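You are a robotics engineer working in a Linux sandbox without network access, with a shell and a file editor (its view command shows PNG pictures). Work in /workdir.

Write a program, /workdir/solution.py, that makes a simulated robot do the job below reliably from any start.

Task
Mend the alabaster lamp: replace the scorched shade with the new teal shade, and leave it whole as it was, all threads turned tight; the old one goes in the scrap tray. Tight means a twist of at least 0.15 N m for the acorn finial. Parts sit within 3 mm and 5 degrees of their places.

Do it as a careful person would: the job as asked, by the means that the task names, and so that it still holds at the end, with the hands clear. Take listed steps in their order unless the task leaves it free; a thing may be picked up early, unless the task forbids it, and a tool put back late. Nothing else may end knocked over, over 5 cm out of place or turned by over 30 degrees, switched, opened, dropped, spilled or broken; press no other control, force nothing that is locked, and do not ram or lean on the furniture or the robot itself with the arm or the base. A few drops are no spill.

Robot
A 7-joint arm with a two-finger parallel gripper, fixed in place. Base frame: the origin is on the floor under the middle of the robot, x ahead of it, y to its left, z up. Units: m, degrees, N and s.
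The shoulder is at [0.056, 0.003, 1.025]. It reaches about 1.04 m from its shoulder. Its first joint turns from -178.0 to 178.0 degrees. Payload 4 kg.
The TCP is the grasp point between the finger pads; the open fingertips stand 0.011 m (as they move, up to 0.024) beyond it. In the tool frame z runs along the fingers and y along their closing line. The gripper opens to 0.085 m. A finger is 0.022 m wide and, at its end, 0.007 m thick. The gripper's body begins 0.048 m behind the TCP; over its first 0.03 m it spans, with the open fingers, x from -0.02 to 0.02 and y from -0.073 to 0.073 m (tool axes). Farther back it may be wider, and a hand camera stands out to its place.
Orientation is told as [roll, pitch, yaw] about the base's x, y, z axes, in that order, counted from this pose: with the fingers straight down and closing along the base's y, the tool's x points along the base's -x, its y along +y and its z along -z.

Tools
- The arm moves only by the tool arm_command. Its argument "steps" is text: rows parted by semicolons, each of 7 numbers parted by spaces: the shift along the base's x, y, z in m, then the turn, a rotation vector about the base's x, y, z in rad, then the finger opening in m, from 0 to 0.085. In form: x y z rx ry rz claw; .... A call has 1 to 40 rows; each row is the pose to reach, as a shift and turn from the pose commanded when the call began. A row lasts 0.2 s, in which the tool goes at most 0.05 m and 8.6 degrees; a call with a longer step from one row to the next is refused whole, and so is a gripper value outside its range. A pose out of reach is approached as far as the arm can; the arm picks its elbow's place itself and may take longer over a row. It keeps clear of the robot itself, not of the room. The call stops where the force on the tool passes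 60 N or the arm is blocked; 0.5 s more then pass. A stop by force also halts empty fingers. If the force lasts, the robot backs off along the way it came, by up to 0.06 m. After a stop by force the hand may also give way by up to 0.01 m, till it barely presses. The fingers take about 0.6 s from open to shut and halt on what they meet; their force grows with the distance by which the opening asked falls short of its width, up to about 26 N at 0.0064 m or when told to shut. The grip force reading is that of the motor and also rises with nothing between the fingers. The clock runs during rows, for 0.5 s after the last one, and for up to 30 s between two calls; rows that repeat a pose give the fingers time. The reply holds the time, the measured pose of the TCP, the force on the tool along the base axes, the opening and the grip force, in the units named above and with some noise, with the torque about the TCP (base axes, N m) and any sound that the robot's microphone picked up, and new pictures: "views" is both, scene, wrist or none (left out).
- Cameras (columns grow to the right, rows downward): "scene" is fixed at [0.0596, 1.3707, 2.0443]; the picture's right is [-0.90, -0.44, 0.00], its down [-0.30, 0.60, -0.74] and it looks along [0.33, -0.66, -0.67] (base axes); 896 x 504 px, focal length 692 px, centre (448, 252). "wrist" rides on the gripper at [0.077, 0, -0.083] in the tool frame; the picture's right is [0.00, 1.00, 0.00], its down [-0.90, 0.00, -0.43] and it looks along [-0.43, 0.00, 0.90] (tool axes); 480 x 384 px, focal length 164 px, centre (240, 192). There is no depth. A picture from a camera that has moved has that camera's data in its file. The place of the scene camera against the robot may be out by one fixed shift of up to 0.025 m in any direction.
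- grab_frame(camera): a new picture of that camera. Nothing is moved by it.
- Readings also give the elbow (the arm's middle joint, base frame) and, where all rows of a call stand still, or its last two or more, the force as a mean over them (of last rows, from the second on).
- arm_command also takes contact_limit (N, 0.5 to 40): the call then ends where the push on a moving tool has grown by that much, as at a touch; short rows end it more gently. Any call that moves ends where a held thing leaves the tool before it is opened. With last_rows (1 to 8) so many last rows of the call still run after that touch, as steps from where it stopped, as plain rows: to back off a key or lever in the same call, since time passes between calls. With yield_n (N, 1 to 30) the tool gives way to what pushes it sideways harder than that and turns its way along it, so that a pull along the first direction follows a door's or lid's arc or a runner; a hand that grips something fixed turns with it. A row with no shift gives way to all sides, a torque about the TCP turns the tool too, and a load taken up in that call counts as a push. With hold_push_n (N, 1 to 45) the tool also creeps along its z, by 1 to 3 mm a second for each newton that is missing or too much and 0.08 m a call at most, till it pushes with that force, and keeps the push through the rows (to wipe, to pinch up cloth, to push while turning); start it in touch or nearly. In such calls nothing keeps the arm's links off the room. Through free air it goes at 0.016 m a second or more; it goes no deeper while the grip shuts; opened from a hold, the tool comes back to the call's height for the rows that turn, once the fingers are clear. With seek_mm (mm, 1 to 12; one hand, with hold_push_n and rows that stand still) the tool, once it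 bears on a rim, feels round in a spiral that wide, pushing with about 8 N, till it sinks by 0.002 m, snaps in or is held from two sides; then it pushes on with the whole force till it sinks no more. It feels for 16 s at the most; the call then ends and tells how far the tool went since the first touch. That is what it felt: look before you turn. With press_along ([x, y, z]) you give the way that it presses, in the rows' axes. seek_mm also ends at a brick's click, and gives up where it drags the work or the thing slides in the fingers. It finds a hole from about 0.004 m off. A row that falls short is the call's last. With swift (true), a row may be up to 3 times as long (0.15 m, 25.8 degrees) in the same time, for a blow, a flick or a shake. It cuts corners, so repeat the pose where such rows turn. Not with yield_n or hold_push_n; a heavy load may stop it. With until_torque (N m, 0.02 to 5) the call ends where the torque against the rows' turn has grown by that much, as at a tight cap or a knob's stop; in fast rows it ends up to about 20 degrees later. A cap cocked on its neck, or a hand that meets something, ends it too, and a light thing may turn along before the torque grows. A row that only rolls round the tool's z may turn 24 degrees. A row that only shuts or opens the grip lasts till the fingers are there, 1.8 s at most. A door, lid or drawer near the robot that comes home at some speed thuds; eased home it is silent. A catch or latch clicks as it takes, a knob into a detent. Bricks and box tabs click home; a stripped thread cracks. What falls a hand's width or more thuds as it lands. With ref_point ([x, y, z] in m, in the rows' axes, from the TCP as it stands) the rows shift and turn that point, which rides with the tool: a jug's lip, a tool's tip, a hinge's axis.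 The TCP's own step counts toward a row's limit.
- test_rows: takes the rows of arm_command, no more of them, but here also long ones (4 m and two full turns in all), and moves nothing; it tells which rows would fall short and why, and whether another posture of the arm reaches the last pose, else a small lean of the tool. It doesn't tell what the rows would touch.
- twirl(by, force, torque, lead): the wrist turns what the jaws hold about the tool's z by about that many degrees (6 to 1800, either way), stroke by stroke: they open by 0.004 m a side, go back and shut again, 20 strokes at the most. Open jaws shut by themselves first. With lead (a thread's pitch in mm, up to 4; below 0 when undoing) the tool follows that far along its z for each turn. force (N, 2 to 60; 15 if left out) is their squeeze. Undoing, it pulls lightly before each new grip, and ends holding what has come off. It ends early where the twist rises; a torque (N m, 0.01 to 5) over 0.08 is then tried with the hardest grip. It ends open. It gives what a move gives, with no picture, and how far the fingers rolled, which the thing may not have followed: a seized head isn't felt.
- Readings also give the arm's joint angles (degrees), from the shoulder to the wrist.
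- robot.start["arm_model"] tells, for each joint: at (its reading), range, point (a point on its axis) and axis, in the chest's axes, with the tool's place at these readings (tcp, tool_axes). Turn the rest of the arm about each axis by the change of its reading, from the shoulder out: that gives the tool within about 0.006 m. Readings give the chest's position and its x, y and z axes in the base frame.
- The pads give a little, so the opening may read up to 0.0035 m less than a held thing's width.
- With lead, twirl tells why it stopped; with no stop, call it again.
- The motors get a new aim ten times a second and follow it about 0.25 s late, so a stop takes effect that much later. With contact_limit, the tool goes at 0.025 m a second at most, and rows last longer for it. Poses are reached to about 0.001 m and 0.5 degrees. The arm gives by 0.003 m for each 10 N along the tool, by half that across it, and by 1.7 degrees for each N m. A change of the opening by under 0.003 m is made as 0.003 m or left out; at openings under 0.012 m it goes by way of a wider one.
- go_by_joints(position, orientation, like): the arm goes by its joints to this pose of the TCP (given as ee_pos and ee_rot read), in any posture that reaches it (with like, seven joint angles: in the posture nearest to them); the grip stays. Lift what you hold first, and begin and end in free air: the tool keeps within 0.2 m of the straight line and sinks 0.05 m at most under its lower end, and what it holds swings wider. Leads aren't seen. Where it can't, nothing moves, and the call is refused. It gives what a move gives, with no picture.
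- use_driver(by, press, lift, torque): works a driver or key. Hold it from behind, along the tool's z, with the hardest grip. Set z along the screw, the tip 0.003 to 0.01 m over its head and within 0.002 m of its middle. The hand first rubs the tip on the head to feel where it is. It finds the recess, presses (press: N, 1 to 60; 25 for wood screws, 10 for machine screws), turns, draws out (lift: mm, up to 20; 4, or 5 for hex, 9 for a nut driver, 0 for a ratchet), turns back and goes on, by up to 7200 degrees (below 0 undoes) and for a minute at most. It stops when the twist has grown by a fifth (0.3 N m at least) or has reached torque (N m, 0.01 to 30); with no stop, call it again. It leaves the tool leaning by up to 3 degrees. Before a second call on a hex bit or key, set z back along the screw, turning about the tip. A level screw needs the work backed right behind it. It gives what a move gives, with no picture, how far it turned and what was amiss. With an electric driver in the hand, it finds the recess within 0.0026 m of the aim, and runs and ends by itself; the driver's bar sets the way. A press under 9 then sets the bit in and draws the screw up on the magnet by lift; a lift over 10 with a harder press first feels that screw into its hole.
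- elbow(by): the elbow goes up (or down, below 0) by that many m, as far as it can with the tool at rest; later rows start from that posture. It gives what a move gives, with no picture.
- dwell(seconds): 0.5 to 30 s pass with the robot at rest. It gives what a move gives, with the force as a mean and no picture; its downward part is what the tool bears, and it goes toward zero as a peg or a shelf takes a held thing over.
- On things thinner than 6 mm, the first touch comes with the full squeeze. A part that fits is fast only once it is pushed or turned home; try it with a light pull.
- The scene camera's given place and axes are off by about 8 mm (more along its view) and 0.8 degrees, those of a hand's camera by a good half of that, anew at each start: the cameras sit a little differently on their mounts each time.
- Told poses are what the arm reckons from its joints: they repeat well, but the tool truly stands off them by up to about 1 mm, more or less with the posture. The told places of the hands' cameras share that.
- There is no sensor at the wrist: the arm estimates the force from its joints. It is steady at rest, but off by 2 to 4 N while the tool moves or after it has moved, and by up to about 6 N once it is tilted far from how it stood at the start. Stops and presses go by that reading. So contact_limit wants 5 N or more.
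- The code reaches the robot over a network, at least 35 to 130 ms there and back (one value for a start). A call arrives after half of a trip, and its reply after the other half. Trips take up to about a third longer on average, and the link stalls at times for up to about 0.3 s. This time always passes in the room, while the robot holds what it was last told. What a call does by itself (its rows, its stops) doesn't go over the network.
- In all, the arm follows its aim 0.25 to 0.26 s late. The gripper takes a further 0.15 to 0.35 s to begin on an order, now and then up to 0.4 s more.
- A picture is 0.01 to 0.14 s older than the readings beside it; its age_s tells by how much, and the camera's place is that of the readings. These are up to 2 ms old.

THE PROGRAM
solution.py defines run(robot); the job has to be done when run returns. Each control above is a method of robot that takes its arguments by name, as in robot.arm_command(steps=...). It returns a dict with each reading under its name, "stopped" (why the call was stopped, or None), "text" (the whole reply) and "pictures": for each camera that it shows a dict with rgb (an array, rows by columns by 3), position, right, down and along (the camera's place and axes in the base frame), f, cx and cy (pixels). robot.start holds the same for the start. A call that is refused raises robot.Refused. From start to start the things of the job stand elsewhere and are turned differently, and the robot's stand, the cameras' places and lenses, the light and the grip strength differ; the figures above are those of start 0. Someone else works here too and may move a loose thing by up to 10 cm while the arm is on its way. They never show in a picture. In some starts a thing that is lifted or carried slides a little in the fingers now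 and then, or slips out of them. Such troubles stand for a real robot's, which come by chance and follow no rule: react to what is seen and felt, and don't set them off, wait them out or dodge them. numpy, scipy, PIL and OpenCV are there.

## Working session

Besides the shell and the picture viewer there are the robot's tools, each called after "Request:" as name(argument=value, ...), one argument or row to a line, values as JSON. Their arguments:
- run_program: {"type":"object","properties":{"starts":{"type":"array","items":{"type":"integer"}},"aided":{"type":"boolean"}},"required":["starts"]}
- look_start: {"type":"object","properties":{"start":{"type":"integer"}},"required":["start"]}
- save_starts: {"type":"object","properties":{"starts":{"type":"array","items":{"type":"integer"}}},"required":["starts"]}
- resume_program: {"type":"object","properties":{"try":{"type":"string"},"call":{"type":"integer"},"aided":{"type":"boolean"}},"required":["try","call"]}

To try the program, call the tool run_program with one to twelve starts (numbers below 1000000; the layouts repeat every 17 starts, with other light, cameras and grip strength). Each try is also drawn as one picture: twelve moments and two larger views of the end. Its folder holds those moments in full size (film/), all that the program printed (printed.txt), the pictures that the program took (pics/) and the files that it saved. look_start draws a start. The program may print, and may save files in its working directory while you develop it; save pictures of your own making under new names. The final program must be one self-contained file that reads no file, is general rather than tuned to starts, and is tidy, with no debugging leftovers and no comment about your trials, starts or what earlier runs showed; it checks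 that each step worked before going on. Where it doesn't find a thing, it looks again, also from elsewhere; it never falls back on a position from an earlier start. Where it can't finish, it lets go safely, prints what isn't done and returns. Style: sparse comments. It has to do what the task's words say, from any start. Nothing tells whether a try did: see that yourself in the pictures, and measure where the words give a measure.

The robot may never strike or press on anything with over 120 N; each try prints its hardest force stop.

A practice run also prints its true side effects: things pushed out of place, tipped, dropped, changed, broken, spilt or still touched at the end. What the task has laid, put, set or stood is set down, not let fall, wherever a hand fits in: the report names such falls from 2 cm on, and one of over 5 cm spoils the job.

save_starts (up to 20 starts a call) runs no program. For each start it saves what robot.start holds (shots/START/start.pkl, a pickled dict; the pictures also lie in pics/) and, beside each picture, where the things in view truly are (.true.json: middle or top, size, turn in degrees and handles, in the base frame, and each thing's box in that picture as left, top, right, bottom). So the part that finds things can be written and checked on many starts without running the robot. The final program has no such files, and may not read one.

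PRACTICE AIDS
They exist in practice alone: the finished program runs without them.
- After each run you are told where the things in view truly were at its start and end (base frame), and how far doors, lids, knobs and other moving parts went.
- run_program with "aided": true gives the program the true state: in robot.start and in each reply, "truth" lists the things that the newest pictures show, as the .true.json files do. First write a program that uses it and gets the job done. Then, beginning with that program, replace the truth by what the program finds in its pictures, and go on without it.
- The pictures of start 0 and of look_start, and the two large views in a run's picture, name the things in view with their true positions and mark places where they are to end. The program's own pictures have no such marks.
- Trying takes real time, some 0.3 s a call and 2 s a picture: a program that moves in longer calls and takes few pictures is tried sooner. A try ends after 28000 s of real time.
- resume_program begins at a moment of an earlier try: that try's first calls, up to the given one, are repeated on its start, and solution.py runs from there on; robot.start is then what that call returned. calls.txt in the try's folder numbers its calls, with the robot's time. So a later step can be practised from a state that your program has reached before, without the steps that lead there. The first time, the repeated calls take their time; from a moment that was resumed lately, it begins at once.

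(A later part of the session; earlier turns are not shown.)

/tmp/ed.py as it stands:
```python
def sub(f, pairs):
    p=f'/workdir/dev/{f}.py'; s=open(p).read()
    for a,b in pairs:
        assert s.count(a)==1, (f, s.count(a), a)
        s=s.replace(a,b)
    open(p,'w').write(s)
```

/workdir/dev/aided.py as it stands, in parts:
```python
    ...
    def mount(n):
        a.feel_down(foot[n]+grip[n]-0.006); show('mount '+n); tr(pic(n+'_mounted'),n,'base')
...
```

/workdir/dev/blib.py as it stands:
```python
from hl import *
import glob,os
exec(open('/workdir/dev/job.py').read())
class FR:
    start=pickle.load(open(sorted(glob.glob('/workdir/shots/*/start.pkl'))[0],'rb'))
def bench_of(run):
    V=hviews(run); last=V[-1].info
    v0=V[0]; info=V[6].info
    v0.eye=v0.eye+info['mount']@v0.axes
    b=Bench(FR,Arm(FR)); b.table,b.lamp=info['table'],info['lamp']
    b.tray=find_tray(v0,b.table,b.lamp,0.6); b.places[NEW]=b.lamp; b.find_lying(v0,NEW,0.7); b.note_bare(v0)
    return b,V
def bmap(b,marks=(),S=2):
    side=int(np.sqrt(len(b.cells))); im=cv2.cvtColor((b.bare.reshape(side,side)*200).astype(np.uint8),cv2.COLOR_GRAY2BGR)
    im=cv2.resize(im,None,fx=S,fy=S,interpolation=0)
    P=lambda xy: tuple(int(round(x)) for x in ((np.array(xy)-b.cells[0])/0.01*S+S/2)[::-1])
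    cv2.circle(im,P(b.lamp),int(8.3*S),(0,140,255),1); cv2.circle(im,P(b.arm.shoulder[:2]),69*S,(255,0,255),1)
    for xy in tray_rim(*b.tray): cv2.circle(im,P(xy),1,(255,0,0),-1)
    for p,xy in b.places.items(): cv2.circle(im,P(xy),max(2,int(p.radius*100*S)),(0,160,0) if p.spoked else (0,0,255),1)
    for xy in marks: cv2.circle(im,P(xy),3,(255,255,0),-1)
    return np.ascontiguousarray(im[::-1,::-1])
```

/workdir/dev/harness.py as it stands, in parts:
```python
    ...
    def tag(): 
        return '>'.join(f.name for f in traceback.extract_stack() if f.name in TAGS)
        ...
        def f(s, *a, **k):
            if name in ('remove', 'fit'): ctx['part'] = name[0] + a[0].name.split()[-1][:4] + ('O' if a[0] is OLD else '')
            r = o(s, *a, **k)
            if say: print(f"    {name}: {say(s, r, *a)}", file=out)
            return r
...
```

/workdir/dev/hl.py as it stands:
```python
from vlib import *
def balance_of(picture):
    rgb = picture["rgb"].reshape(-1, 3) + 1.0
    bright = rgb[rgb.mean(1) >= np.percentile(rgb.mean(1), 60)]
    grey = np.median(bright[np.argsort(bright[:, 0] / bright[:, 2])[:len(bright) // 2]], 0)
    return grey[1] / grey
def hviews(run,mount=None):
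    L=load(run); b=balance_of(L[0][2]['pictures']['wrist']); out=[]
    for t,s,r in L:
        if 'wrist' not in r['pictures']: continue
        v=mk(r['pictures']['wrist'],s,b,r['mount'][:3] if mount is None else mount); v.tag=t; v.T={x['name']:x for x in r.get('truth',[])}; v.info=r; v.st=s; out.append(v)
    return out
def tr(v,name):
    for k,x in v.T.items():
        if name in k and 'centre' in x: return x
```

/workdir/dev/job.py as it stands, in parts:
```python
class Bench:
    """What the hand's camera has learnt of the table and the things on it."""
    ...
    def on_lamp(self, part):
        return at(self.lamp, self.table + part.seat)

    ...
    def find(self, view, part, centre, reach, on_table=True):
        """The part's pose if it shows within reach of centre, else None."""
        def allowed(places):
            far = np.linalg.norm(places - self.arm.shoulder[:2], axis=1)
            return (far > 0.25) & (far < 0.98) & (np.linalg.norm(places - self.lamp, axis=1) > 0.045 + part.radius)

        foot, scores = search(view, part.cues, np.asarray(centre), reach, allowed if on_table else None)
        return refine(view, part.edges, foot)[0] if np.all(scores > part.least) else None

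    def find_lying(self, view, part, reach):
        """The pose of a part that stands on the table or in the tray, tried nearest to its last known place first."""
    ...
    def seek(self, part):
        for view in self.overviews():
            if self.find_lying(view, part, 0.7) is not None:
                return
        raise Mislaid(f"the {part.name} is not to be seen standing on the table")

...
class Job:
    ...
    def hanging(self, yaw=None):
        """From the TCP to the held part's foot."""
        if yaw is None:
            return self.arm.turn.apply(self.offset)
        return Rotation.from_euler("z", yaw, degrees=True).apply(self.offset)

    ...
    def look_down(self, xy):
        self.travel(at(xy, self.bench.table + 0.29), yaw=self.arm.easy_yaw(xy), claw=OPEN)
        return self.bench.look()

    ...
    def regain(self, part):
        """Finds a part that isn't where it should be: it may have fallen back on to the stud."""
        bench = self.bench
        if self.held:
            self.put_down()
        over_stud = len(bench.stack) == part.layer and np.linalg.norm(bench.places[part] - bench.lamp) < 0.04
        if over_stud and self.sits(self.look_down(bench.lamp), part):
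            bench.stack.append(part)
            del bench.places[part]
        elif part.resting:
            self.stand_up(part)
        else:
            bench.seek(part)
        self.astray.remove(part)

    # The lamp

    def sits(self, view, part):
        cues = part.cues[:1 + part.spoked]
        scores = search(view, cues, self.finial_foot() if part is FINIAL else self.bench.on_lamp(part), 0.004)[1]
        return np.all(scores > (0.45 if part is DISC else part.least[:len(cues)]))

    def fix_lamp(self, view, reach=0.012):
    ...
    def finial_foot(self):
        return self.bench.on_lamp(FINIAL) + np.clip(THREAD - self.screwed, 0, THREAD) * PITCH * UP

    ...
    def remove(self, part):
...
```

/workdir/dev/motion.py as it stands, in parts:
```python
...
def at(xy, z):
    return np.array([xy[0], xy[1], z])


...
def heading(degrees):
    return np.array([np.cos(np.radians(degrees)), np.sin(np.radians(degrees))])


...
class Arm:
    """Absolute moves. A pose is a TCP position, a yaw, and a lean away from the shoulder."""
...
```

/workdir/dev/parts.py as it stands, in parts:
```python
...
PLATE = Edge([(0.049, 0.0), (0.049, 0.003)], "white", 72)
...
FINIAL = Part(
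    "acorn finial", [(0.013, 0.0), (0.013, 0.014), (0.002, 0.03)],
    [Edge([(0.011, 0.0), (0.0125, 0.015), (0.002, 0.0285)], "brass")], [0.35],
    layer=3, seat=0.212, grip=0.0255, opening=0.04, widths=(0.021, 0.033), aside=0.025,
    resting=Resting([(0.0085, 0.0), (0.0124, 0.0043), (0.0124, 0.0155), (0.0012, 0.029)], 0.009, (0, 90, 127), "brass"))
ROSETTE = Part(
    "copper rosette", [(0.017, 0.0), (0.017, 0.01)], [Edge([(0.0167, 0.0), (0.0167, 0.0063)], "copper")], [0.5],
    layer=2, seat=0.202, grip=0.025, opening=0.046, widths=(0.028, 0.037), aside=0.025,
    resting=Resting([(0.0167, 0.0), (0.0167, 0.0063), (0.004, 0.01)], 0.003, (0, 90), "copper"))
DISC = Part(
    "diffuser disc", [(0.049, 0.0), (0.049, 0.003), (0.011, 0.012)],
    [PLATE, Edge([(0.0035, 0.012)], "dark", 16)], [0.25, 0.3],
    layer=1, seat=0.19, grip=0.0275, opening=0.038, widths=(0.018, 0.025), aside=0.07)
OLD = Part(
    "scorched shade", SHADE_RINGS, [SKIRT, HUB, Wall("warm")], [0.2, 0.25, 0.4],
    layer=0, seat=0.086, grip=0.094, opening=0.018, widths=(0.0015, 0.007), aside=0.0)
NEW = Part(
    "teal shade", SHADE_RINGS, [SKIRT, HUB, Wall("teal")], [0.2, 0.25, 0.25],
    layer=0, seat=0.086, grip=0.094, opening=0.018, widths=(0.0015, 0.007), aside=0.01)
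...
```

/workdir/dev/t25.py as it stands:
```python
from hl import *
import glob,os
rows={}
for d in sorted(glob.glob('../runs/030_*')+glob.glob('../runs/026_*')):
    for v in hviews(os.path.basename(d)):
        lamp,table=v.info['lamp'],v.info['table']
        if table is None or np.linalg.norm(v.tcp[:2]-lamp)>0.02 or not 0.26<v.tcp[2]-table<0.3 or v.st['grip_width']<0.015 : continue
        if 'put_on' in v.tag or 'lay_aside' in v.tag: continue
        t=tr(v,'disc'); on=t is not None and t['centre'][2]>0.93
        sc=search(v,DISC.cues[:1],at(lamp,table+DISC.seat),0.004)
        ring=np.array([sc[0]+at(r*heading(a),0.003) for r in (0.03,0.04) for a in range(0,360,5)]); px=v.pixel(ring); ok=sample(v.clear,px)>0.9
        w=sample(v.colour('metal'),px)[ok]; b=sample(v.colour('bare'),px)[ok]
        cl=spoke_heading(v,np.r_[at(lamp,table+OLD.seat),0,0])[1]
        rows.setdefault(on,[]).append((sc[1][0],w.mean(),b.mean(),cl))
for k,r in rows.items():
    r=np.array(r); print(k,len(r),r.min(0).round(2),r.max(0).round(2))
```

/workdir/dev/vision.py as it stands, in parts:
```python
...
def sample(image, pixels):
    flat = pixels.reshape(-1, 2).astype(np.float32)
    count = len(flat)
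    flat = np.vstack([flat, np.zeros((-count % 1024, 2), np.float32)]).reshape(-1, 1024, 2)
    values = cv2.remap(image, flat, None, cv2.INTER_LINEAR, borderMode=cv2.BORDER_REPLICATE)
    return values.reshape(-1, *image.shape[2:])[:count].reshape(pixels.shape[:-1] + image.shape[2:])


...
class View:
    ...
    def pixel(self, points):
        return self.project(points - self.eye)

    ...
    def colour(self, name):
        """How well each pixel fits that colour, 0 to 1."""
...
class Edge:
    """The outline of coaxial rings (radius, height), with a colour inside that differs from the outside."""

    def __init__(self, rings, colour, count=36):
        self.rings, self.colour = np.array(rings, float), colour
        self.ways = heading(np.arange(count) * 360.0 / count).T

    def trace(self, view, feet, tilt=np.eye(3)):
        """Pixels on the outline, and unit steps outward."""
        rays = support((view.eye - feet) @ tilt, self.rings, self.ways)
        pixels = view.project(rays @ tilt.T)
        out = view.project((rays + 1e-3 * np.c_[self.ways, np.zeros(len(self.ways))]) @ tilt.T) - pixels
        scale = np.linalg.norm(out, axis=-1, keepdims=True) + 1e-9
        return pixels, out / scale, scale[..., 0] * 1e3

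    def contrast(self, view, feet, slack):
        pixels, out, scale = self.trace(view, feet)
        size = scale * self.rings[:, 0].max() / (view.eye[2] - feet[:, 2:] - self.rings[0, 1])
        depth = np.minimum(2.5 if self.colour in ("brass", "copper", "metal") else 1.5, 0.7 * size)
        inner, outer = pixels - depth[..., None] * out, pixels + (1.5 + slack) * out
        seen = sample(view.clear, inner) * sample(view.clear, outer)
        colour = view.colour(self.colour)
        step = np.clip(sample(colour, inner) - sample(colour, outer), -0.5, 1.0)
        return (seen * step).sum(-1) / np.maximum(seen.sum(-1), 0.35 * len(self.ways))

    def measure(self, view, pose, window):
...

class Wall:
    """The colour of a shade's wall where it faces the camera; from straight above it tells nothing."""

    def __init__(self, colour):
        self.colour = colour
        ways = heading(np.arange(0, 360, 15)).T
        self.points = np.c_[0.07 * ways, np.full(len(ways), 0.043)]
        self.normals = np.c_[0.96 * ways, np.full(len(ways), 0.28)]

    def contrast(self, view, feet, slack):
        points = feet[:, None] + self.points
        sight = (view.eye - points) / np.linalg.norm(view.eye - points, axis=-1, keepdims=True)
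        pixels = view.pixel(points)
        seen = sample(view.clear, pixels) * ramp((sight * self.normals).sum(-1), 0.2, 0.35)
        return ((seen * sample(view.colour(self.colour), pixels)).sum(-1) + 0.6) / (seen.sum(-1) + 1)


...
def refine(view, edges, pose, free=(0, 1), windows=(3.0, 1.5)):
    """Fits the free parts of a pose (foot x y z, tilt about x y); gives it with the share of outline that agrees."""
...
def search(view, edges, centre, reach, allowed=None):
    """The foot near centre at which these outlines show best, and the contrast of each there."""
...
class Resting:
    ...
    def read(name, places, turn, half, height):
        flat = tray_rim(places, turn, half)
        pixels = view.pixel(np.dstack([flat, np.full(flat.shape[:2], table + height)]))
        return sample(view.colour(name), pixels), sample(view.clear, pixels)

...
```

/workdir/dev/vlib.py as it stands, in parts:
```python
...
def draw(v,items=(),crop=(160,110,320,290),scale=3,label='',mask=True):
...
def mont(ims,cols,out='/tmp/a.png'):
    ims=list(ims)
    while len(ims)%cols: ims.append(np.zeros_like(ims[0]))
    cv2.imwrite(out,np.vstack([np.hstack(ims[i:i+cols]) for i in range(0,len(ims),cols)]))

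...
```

```bash
cd /workdir/runs; for s in 23 32 33; do awk '/left the tool/{print prev; c=5} c&&c--; {prev=$0}' 031_start$s/trace.txt | sed 's/F\[[^]]*\]//; s/stopped in row.*pose is/LEFT/' | cut -c1-150; grep -E "study:" 031_start$s/trace.txt | cut -c1-150; echo; done; grep -E "fix_held" 031_start26/trace.txt; awk '/isn.t where/{print}' 031_start23/printed.txt; grep -B3 -A1 "find_lying: copper rosette None" 031_start23/trace.txt | cut -c1-150
```

```text
556 frose:fetch  [0.6699, -0.0791, 0.7955] [-0.2, 0.1, 112.6] w0.0317    
557 frose:put_on>over_lamp  [0.6701, -0.0792, 0.801] [-0.2, 0.1, 112.6] w0.0  LEFT   
560 frose:regain>stand_up>spot  [0.6705, -0.0795, 1.03] [-0.1, 0.4, 172.7] w0.0851    
  pic 32 regain>stand_up>spot
564 frose:regain>stand_up>spot>study  [0.6634, -0.1186, 1.0243] [-0.2, 0.2, 77.4] w0.0851    
572 frose:regain>stand_up>spot>study>feel  [0.6631, -0.1186, 0.8254] [-0.2, 0.1, 77.6] w0.0851    
    study: copper rosette at [671.2, -82.0, 740.0] [670.5, -78.0, 743.0] axis [0. 0. 1.] truth [0.67, -0.08, 0.745] 0
    study: copper rosette at [696.4, -144.2, 740.0] [695.6, -142.5, 743.0] axis [0. 0. 1.] truth [0.696, -0.144, 0.745] 0

321 rdisc:take_off>shut_on  [0.7211, 0.0488, 0.9581] [-0.1, -0.1, -175.7] w0.0208    
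324 rdisc:take_off>comes_up>feel  [0.7212, 0.0483, 0.99] [0.0, 0.0, -175.7] w0.0  LEFT  
325 rdisc:regain  [0.7212, 0.0484, 1.0299] [-0.1, 1.0, -175.7] w0.0848    
  pic 12 regain
    sits: diffuser disc True
326 rdisc:take_off>over_lamp  [0.721, 0.048, 1.0148] [0.1, 0.1, -175.7] w0.0381    

471 frose:fetch  [0.6703, 0.1902, 0.7957] [-0.1, 0.1, -162.6] w0.0331    
472 frose:put_on>over_lamp  [0.6697, 0.1902, 0.8652] [-0.1, 0.1, -162.6] w0.0  LEFT   
474 frose:regain>stand_up>spot  [0.6696, 0.1909, 1.0304] [-0.1, 0.2, -162.6] w0.0851    
  pic 30 regain>stand_up>spot
478 frose:regain>stand_up>spot>study  [0.6848, 0.1281, 1.025] [-0.1, 0.1, 102.0] w0.0851    
483 frose:regain>stand_up>spot>study>feel  [0.6841, 0.1285, 0.9093] [-0.1, 0.1, 102.1] w0.0851    
    study: copper rosette at [672.1, 187.1, 740.2] [671.7, 185.4, 743.2] axis [0. 0. 1.] truth [0.672, 0.186, 0.745] 0

    fix_held: False offset [-27.4, -0.8, -98.3] err[2.2, -1.8] tilt5
    fix_held: False offset [-32.2, -2.8, -91.6] err[8.5, -1.7] tilt6
    fix_held: True offset [-26.9, 0.1, -95.0] err[-1.0, -0.2] tilt0
    fix_held: True offset [0.1, -0.2, -27.5] err[-2.1, -1.1] tilt0
    fix_held: True offset [-3.2, -1.0, -24.7] err[-0.1, 0.2] tilt1
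    fix_held: True offset [-3.5, -1.1, -26.9] err[0.8, 1.1] tilt2
    fix_held: True offset [-0.9, -0.6, -25.2] err[-1.1, -0.5] tilt0
Trying again: the copper rosette isn't where it was.
    find_lying: copper rosette [669.8, -78.5, 740.0] tilt [0. 0.] err[-0.2, 1.5] tilt0
609 frose:fetch>pick>feel  [0.6695, -0.0787, 0.7646] [-0.2, 0.1, 122.9] w0.0464 F[0.4, 1.9, 2.9]   
  pic 38 fetch>pick
    find_lying: copper rosette None
610 frose:fetch>pick  [0.6701, -0.079, 0.855] [-0.3, 0.1, 122.9] w0.0464 F[0.5, -0.2, 1.0]   
```

```bash
cd /workdir/dev; cat > t29.py <<'E'
from blib import *
ims=[]
for run in ('031_start19','031_start22'):
    V=hviews(run)
    for v in [v for v in V if 'fdisc' in v.tag][-6:]:
        t=[tr(w,'disc') for w in V if tr(w,'disc')][-1]; f=at(t['centre'],v.info['table'])
        foot,sc=search(v,DISC.cues,f,0.012)
        px=v.pixel(f); 
        if not(30<px[0]<450 and 30<px[1]<354): continue
        x,y=px.astype(int); h=30
        ims.append(draw(v,crop=(x-h,y-h,x+h,y+h),scale=4,label=f"h{v.eye[2]-f[2]:.2f} {sc.round(2)}"))
mont(ims,5)
E
python3 t29.py
```

```text
(no output)
```

View /tmp/a.png

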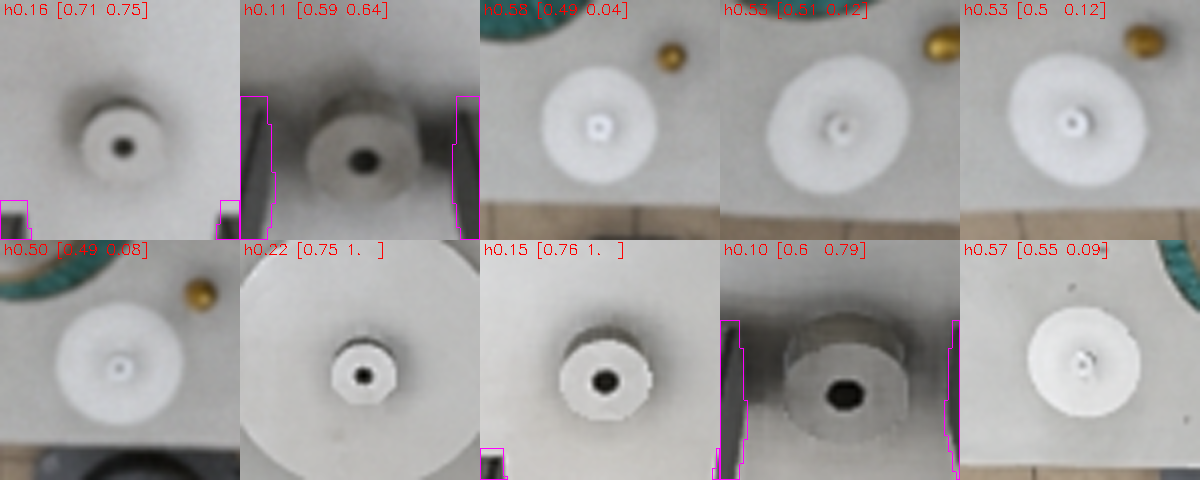

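```bash
cd /workdir/dev; cat > /tmp/e5.py <<'E'
exec(open('/tmp/ed.py').read())
sub('vision',[
('''        return (seen * step).sum(-1) / np.maximum(seen.sum(-1), 0.35 * len(self.ways))
''','''        score = (seen * step).sum(-1) / np.maximum(seen.sum(-1), 0.35 * len(self.ways))
        return np.where(size.mean(-1) < 2.0, 0.5, score)
'''),
('''    """The outline of coaxial rings (radius, height), with a colour inside that differs from the outside."""
''','''    """The outline of coaxial rings (radius, height), with a colour inside that differs from the outside.

    One that is too small to show tells nothing."""
'''),
('''class Wall:
    """The colour of a shade's wall where it faces the camera; from straight above it tells nothing."""

    def __init__(self, colour):
        self.colour = colour
        ways = heading(np.arange(0, 360, 15)).T
        self.points = np.c_[0.07 * ways, np.full(len(ways), 0.043)]
        self.normals = np.c_[0.96 * ways, np.full(len(ways), 0.28)]
''','''class Band:
    """The colour of a ring of surface that slopes by so many degrees, as far as it faces the camera."""

    def __init__(self, colour, radius, height, slope):
        self.colour = colour
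        ways, (up, out) = heading(np.arange(0, 360, 15)).T, heading(slope)
        self.points = np.c_[radius * ways, np.full(len(ways), height)]
        self.normals = np.c_[out * ways, np.full(len(ways), up)]
'''),
])
sub('parts',[
('[PLATE, Edge([(0.0035, 0.012)], "dark", 16)], [0.25, 0.3],','[PLATE, Edge([(0.0035, 0.012)], "dark", 16), Band("bare", 0.035, 0.003, 0)], [0.25, 0.3, 0.3],'),
('Wall("warm")','Band("warm", 0.07, 0.043, 74)'),
('Wall("teal")','Band("teal", 0.07, 0.043, 74)'),
])
E
python3 /tmp/e5.py; cat > t30.py <<'E'
from blib import *
near=[];far=[];neg=[]
for d in sorted(glob.glob('../runs/03[01]_*')):
    run=os.path.basename(d); V=hviews(run); table,lamp=V[-1].info['table'],V[-1].info['lamp']
    b=Bench(FR,Arm(FR)); b.table,b.lamp=table,lamp
    for i,v in enumerate(V):
        t=tr(v,'disc'); h=v.eye[2]-table
        if t and t['centre'][2]<0.75 and 'put_on' not in v.tag and sample(v.clear,v.pixel(np.array([t['centre']])))[0]>0.5 and np.linalg.norm(v.eye[:2]-t['centre'][:2])<max(0.06,0.9*h):
            sc=search(v,DISC.cues,at(t['centre'],table),0.012)[1]; (near if h<0.29 else far).append([h,*sc])
        if i==0:
            allowed=lambda p:(np.linalg.norm(p-b.arm.shoulder[:2],axis=1)>0.25)&(np.linalg.norm(p-b.arm.shoulder[:2],axis=1)<0.98)&(np.linalg.norm(p-lamp,axis=1)>0.094)
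            f,sc=search(v,DISC.cues,at(lamp,table),0.7,allowed); neg.append((run[-7:],(f[:2]-lamp).round(2).tolist(),sc.round(2).tolist()))
for r in (near,far): r=np.array(r); print(len(r),np.percentile(r,[0,5,50],axis=0).round(2).tolist())
for n in sorted(neg,key=lambda n:-n[2][0])[:8]: print(n)
E
python3 t30.py
```

```text
83 [[0.1, 0.52, 0.5, 0.96], [0.1, 0.59, 0.64, 0.97], [0.16, 0.75, 0.97, 0.98]]
38 [[0.34, 0.09, 0.5, 0.51], [0.34, 0.26, 0.5, 0.69], [0.36, 0.53, 0.5, 0.98]]
('start31', [0.41, 0.1], [0.8100000023841858, 0.5, 0.949999988079071])
('start23', [0.4, 0.1], [0.7400000095367432, 0.5, 0.949999988079071])
('start17', [0.36, 0.11], [0.7300000190734863, 0.5, 0.949999988079071])
('start23', [0.4, 0.1], [0.7300000190734863, 0.5, 0.9599999785423279])
('start34', [0.36, 0.11], [0.6600000262260437, 0.5, 0.9599999785423279])
('start29', [0.4, 0.12], [0.6100000143051147, 0.5, 0.9700000286102295])
('start20', [0.35, 0.19], [0.5899999737739563, 0.5, 0.9700000286102295])
('start20', [0.35, 0.19], [0.5899999737739563, 0.5, 0.9700000286102295])
```

```bash
cd /workdir/dev; sed -i 's/Band("bare", 0.035, 0.003, 0)\], \[0.25, 0.3, 0.3\]/Band("bare", 0.06, 0.0, 0)], [0.25, 0.3, 0.5]/' parts.py; sed -i 's/sc.round(2).tolist()/sc.astype(float).round(2).tolist()/' t30.py; python3 t30.py
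```

```text
83 [[0.1, 0.52, 0.5, 0.89], [0.1, 0.59, 0.64, 0.91], [0.16, 0.75, 0.97, 0.98]]
38 [[0.34, 0.14, 0.5, 0.47], [0.34, 0.26, 0.5, 0.7], [0.36, 0.53, 0.5, 0.98]]
('start17', [0.36, 0.11], [0.73, 0.5, 0.96])
('start34', [0.36, 0.11], [0.66, 0.5, 0.96])
('start29', [0.4, 0.12], [0.61, 0.5, 0.96])
('start25', [0.37, 0.09], [0.61, 0.5, 0.92])
('start20', [0.36, 0.03], [0.56, 0.5, 0.63])
('start31', [0.37, 0.05], [0.52, 0.5, 0.88])
('start41', [0.3, 0.32], [0.52, 0.5, 0.63])
('start19', [-0.19, -0.28], [0.46, 0.5, 0.66])
```

```bash
cd /workdir/dev; python3 - <<'E'
exec(open('/tmp/ed.py').read())
sub('parts',[('''    [PLATE, Edge([(0.0035, 0.012)], "dark", 16), Band("bare", 0.06, 0.0, 0)], [0.25, 0.3, 0.5],
''','''    [PLATE, Edge([(0.0035, 0.012)], "dark", 16), Band("bare", 0.055, 0.0, 0), Band("cool", 0.008, 0.012, 0)],
    [0.25, 0.3, 0.75, 0.75],
''')])
E
sed -i 's/key=lambda n:-n\[2\]\[0\]/key=lambda n:-min(np.array(n[2])\/DISC.least)/' t30.py; python3 t30.py
```

```text
83 [[0.1, 0.52, 0.5, 0.94, 0.97], [0.1, 0.59, 0.64, 0.96, 0.98], [0.16, 0.75, 0.97, 0.98, 0.98]]
38 [[0.34, 0.09, 0.5, 0.63, 0.02], [0.34, 0.26, 0.5, 0.74, 0.95], [0.36, 0.53, 0.5, 0.98, 0.98]]
('start28', [0.36, 0.13], [0.41, 0.5, 0.97, 0.98])
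('start26', [0.42, 0.18], [0.44, 0.5, 0.95, 0.95])
('start20', [0.34, 0.37], [0.29, 0.5, 0.97, 0.97])
('start22', [-0.18, 0.61], [0.31, 0.5, 0.86, 0.98])
('start20', [0.34, 0.37], [0.28, 0.5, 0.97, 0.97])
('start19', [-0.17, 0.6], [0.34, 0.5, 0.84, 0.98])
('start31', [0.37, 0.05], [0.5, 0.5, 0.84, 0.98])
('start19', [-0.17, 0.6], [0.34, 0.5, 0.84, 0.98])
```

```bash
cd /workdir/dev; cat > t30.py <<'E'
from blib import *
near=[];far=[];neg=[]
def steps(v,f):
    px,out,sc=PLATE.trace(v,f[None]); i,o=px-1.5*out,px+1.5*out; c=v.colour('white'); s=(sample(c,i)-sample(c,o))[0]; ok=(sample(v.clear,i)*sample(v.clear,o))[0]>0.5
    return np.percentile(s[ok],25) if ok.any() else 0
for d in sorted(glob.glob('../runs/03[01]_*')):
    run=os.path.basename(d); V=hviews(run); table,lamp=V[-1].info['table'],V[-1].info['lamp']
    b=Bench(FR,Arm(FR)); b.table,b.lamp=table,lamp
    for i,v in enumerate(V):
        t=tr(v,'disc'); h=v.eye[2]-table
        if t and t['centre'][2]<0.75 and 'put_on' not in v.tag and sample(v.clear,v.pixel(np.array([t['centre']])))[0]>0.5 and np.linalg.norm(v.eye[:2]-t['centre'][:2])<max(0.06,0.9*h):
            f,sc=search(v,DISC.cues,at(t['centre'],table),0.012); p,sh=refine(v,DISC.edges,f); (near if h<0.29 else far).append([h,*sc,sh,steps(v,p[:3])])
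        if i==0:
            allowed=lambda p:(np.linalg.norm(p-b.arm.shoulder[:2],axis=1)>0.25)&(np.linalg.norm(p-b.arm.shoulder[:2],axis=1)<0.98)&(np.linalg.norm(p-lamp,axis=1)>0.094)
            f,sc=search(v,DISC.cues,at(lamp,table),0.7,allowed); p,sh=refine(v,DISC.edges,f); neg.append([*sc,sh,steps(v,p[:3])])
for r in (near,far): r=np.array(r); print(len(r),np.percentile(r,[0,10,50],axis=0).round(2).tolist())
print(np.array(sorted(np.array(far)[np.array(far)[:,0]>0.45].tolist())).round(2))
neg=np.array(neg); print(neg[np.all(neg[:,:4]>DISC.least,1)].round(2))
E
python3 t30.py
```

```text
83 [[0.1, 0.52, 0.5, 0.94, 0.97, 0.34, 0.18], [0.1, 0.61, 0.73, 0.96, 0.98, 0.41, 0.4], [0.16, 0.75, 0.97, 0.98, 0.98, 0.76, 0.6]]
38 [[0.34, 0.09, 0.5, 0.63, 0.02, 0.06, -0.83], [0.35, 0.41, 0.5, 0.77, 0.98, 0.54, 0.02], [0.36, 0.53, 0.5, 0.98, 0.98, 0.88, 0.48]]
[[0.5  0.48 0.5  0.98 0.98 1.   0.46]
 [0.5  0.49 0.5  0.98 0.98 1.   0.48]
 [0.53 0.51 0.5  0.98 0.98 1.   0.48]
 [0.53 0.5  0.5  0.98 0.98 1.   0.46]
 [0.53 0.49 0.5  0.98 0.98 1.   0.46]
 [0.53 0.48 0.5  0.98 0.98 1.   0.45]
 [0.57 0.55 0.5  0.98 0.98 1.   0.53]
 [0.58 0.47 0.5  0.98 0.98 1.   0.44]
 [0.58 0.49 0.5  0.98 0.98 1.   0.46]
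 [0.58 0.49 0.5  0.98 0.98 1.   0.47]]
[[ 0.34  0.5   0.83  0.98  0.2  -0.02]
 [ 0.34  0.5   0.84  0.98  0.17 -0.02]
 [ 0.28  0.5   0.97  0.97  0.15  0.  ]
 [ 0.36  0.5   0.79  0.98  0.16 -0.02]
 [ 0.41  0.5   0.83  0.97  0.12  0.08]
 [ 0.41  0.5   0.97  0.98  0.36  0.  ]
 [ 0.37  0.5   0.83  0.98  0.25  0.03]
 [ 0.5   0.5   0.84  0.98  0.12  0.04]
 [ 0.36  0.5   0.78  0.98  0.2  -0.01]
 [ 0.34  0.5   0.84  0.98  0.18 -0.02]
 [ 0.29  0.5   0.97  0.97  0.16  0.  ]
 [ 0.31  0.5   0.86  0.98  0.2  -0.02]
 [ 0.42  0.5   0.81  0.98  0.15  0.07]
 [ 0.44  0.5   0.77  0.98  0.15  0.01]
 [ 0.44  0.5   0.95  0.95  0.23 -0.02]
 [ 0.37  0.5   0.77  0.98  0.18 -0.  ]
 [ 0.38  0.5   0.76  0.98  0.19 -0.01]
 [ 0.31  0.5   0.82  0.98  0.25  0.02]]
```

```bash
cd /workdir/dev; python3 - <<'E'
exec(open('/tmp/ed.py').read())
sub('parts',[('''    [PLATE, Edge([(0.0035, 0.012)], "dark", 16), Band("bare", 0.055, 0.0, 0), Band("cool", 0.008, 0.012, 0)],
    [0.25, 0.3, 0.75, 0.75],
''','''    [Edge(PLATE.rings, "white", 72, full=0.25), Edge([(0.0035, 0.012)], "dark", 16), Band("bare", 0.035, 0.003, 0)],
    [0.72, 0.3, 0.6],
''')])
sub('vision',[('''    def __init__(self, rings, colour, count=36):
        self.rings, self.colour = np.array(rings, float), colour
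''','''    def __init__(self, rings, colour, count=36, full=1.0):
        self.rings, self.colour, self.full = np.array(rings, float), colour, full
'''),('step = np.clip(sample(colour, inner) - sample(colour, outer), -0.5, 1.0)','step = np.clip((sample(colour, inner) - sample(colour, outer)) / self.full, -0.5, 1.0)'),
('''    One that is too small to show tells nothing."""''','''    A step of full counts as a whole edge. An outline that is too small to show tells nothing."""''')])
sub('job',[('''        cues = part.cues[:1 + part.spoked]
        scores = search(view, cues, self.finial_foot() if part is FINIAL else self.bench.on_lamp(part), 0.004)[1]
        return np.all(scores > (0.45 if part is DISC else part.least[:len(cues)]))
''','''        cues = part.cues[:1 + part.spoked]
        scores = search(view, cues, self.finial_foot() if part is FINIAL else self.bench.on_lamp(part), 0.004)[1]
        return np.all(scores > part.least[:len(cues)])
''')])
E
sed -i 's/neg\[np.all(neg\[:,:4\]>DISC.least,1)\].round(2)/neg[np.argsort(-neg[:,0])[:5]].round(2)/; s/^print(np.array(sorted.*/print(np.array(sorted(np.array(far)[:,:4].tolist(),key=lambda r:r[1]))[:8].round(2))/' t30.py; python3 t30.py; sed -i 's/030_\*/03[01]_*/' t25.py; python3 t25.py
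```

```text
83 [[0.1, 0.88, 0.5, 0.97, 0.33, 0.18], [0.1, 0.97, 0.75, 0.98, 0.41, 0.4], [0.16, 1.0, 0.99, 0.98, 0.76, 0.6]]
38 [[0.34, 0.35, 0.5, 0.51, 0.22, -0.83], [0.35, 0.71, 0.5, 0.86, 0.58, 0.27], [0.36, 1.0, 0.5, 0.98, 0.88, 0.48]]
[[0.34 0.35 0.5  0.52]
 [0.36 0.39 0.5  0.59]
 [0.35 0.54 0.5  0.51]
 [0.36 0.65 0.5  0.67]
 [0.38 0.74 0.5  0.95]
 [0.35 1.   0.5  0.98]
 [0.36 1.   0.94 0.98]
 [0.35 1.   0.92 0.98]]
[[0.97 0.5  0.95 0.1  0.82]
 [0.87 0.5  0.96 0.14 0.26]
 [0.86 0.5  0.94 0.19 0.17]
 [0.84 0.5  0.95 0.09 0.17]
 [0.81 0.5  0.96 0.14 0.05]]
True 117 [0.98 0.   0.91 0.92] [1.   0.08 1.   8.44]
False 30 [ 0.1   0.08  0.28 25.97] [ 0.4   0.38  0.48 42.78]
```

```bash
cd /workdir/dev; sed -i 's/Band("bare", 0.035, 0.003, 0)\],/Band("bare", 0.055, 0.0, 0)],/; s/\[0.72, 0.3, 0.6\]/[0.72, 0.3, 0.7]/' parts.py; python3 t30.py
```

```text
83 [[0.1, 0.92, 0.5, 0.94, 0.33, 0.18], [0.1, 0.97, 0.75, 0.96, 0.41, 0.4], [0.16, 1.0, 0.99, 0.98, 0.76, 0.6]]
38 [[0.34, 0.35, 0.5, 0.62, 0.22, -0.83], [0.35, 0.72, 0.5, 0.78, 0.58, 0.27], [0.36, 1.0, 0.5, 0.98, 0.88, 0.48]]
[[0.34 0.35 0.5  0.77]
 [0.36 0.38 0.5  0.74]
 [0.35 0.56 0.5  0.62]
 [0.36 0.57 0.5  0.79]
 [0.38 0.78 0.5  0.74]
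 [0.36 0.99 0.5  0.97]
 [0.35 1.   0.5  0.98]
 [0.36 1.   0.94 0.98]]
[[0.96 0.5  0.94 0.1  0.75]
 [0.87 0.5  0.96 0.14 0.26]
 [0.76 0.5  0.96 0.17 0.08]
 [0.74 0.5  0.94 0.09 0.91]
 [0.68 0.5  0.83 0.15 0.06]]
```

```bash
cd /workdir/dev; cat > t31.py <<'E'
from blib import *
R={}
for d in sorted(glob.glob('../runs/03[01]_*')):
    run=os.path.basename(d); V=hviews(run); table=V[-1].info['table']
    for i,v in enumerate(V):
        for p,n in ((FINIAL,'finial'),(ROSETTE,'rosette'),(DISC,'disc'),(NEW,'teal'),(OLD,'scorched')):
            t=tr(v,n); h=v.eye[2]-table
            if not t or t['centre'][2]>0.8 or t.get('tilt',0)>5: continue
            dist=np.linalg.norm(v.tcp[:2]-t['centre'][:2])
            if (i==0 and p is NEW) or (dist<0.07 and ('pick' in v.tag or 'scrapped' in v.tag or v.tag.endswith('lay_aside'))and v.st['grip_width']>0.015):
                f,sc=search(v,p.cues,at(t['centre'],table),0.012); q,sh=refine(v,p.edges,f)
                R.setdefault((n,i==0),[]).append([sh,*(sc/p.least)])
for k,r in R.items(): r=np.array(r); print(k,len(r),np.percentile(r,[0,5,50],axis=0).round(2).tolist())
E
python3 t31.py
```

```text
('teal', True) 21 [[0.44, 4.31, 2.22, 3.83], [0.45, 4.42, 2.35, 3.83], [0.65, 4.86, 2.97, 3.85]]
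('finial', False) 74 [[0.67, 2.05], [0.78, 2.14], [0.93, 2.44]]
('rosette', False) 79 [[0.58, 1.87], [0.69, 1.92], [0.94, 2.0]]
('disc', False) 81 [[0.33, 1.28, 2.1, 1.34], [0.39, 1.33, 2.38, 1.37], [0.76, 1.39, 3.29, 1.4]]
('scorched', False) 38 [[0.32, 2.17, 3.66, 1.5], [0.34, 2.28, 3.73, 1.5], [0.45, 2.56, 3.85, 1.5]]
('teal', False) 101 [[0.2, 1.97, 0.95, 2.4], [0.27, 2.63, 1.27, 2.4], [0.46, 3.79, 3.05, 2.4]]
```

```bash
cd /workdir/dev; python3 - <<'E'
exec(open('/tmp/ed.py').read())
sub('job',[('''        return refine(view, part.edges, foot)[0] if np.all(scores > part.least) else None
''','''        pose, share = refine(view, part.edges, foot)
        return pose if np.all(scores > part.least) and (part.spoked or share > 0.25) else None
'''),
('''        else:
            bench.seek(part)
        self.astray.remove(part)
''','''        elif bench.find_lying(self.look_down(bench.places[part]), part, 0.25) is None:
            bench.seek(part)
        self.astray.remove(part)
''')])
E
cat > inject.py <<'E'


_send = Arm.send
_F = {'far': 0.0, 'part': None, 'at': 9, 'n': {}}
def _inject(s, poses, **options):
    job = _F['job']; part = job.held
    if part is not _F['part']:
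        _F['part'], _F['far'], _F['at'] = part, 0.0, 9
        if part:
            if 'rng' not in _F: _F['rng'] = np.random.default_rng(int(abs(job.bench.mount[0]) * 1e7))
            k = _F['n'][part] = _F['n'].get(part, 0)
            lo, hi, most = PLAN.get(part, (9, 9, 0))
            if k < most: _F['at'] = _F['rng'].uniform(lo, hi)
    if part:
        prev = s.aim
        for i, pose in enumerate(poses):
            _F['far'] += np.linalg.norm(pose[0] - prev); prev = pose[0]
            if _F['far'] > _F['at']:
                _F['at'] = 9; _F['n'][part] += 1
                if i > 1 and not _send(s, poses[:i - 1], **options): return False
                s.claw = part.opening + 0.01
                _send(s, poses[max(i - 1, 0):i + 3])
                s.robot.dwell(seconds=3); s.state = s.robot.dwell(seconds=0.5)
                r = s.robot.grab_frame(camera='scene')
                cv2.imwrite(f"drop{sum(_F['n'].values())}.png", r['pictures']['scene']['rgb'][:, :, ::-1])
                T = [x for x in r['truth'] if 'centre' in x and part.name in x['name']]; L = job.bench.lamp
                rel = lambda p: f"r{np.linalg.norm(np.array(p[:2]) - L):.3f} z{p[2] - 0.74:.3f}"
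                with open('exp.txt', 'a') as f:
                    print(part.name, 'let fall at', rel(pose[0] + job.hanging()), '->', T and f"{rel(T[0]['centre'])} tilt {T[0]['tilt']} moved {np.linalg.norm(T[0]['centre'][:2] - pose[0][:2]):.2f}", file=f)
                return False
    return _send(s, poses, **options)
Arm.send = _inject
_ji = Job.__init__
def _jinit(s, r): _ji(s, r); _F['job'] = s
Job.__init__ = _jinit
E
echo 'PLAN = {DISC: (0.04, 0.4, 3), OLD: (0.04, 0.6, 2), NEW: (0.1, 0.75, 3)}' > plan.py; cat motion.py vision.py parts.py job.py inject.py plan.py harness.py > ../solution.py; python3 -m py_compile ../solution.py
```

```text
(no output)
```

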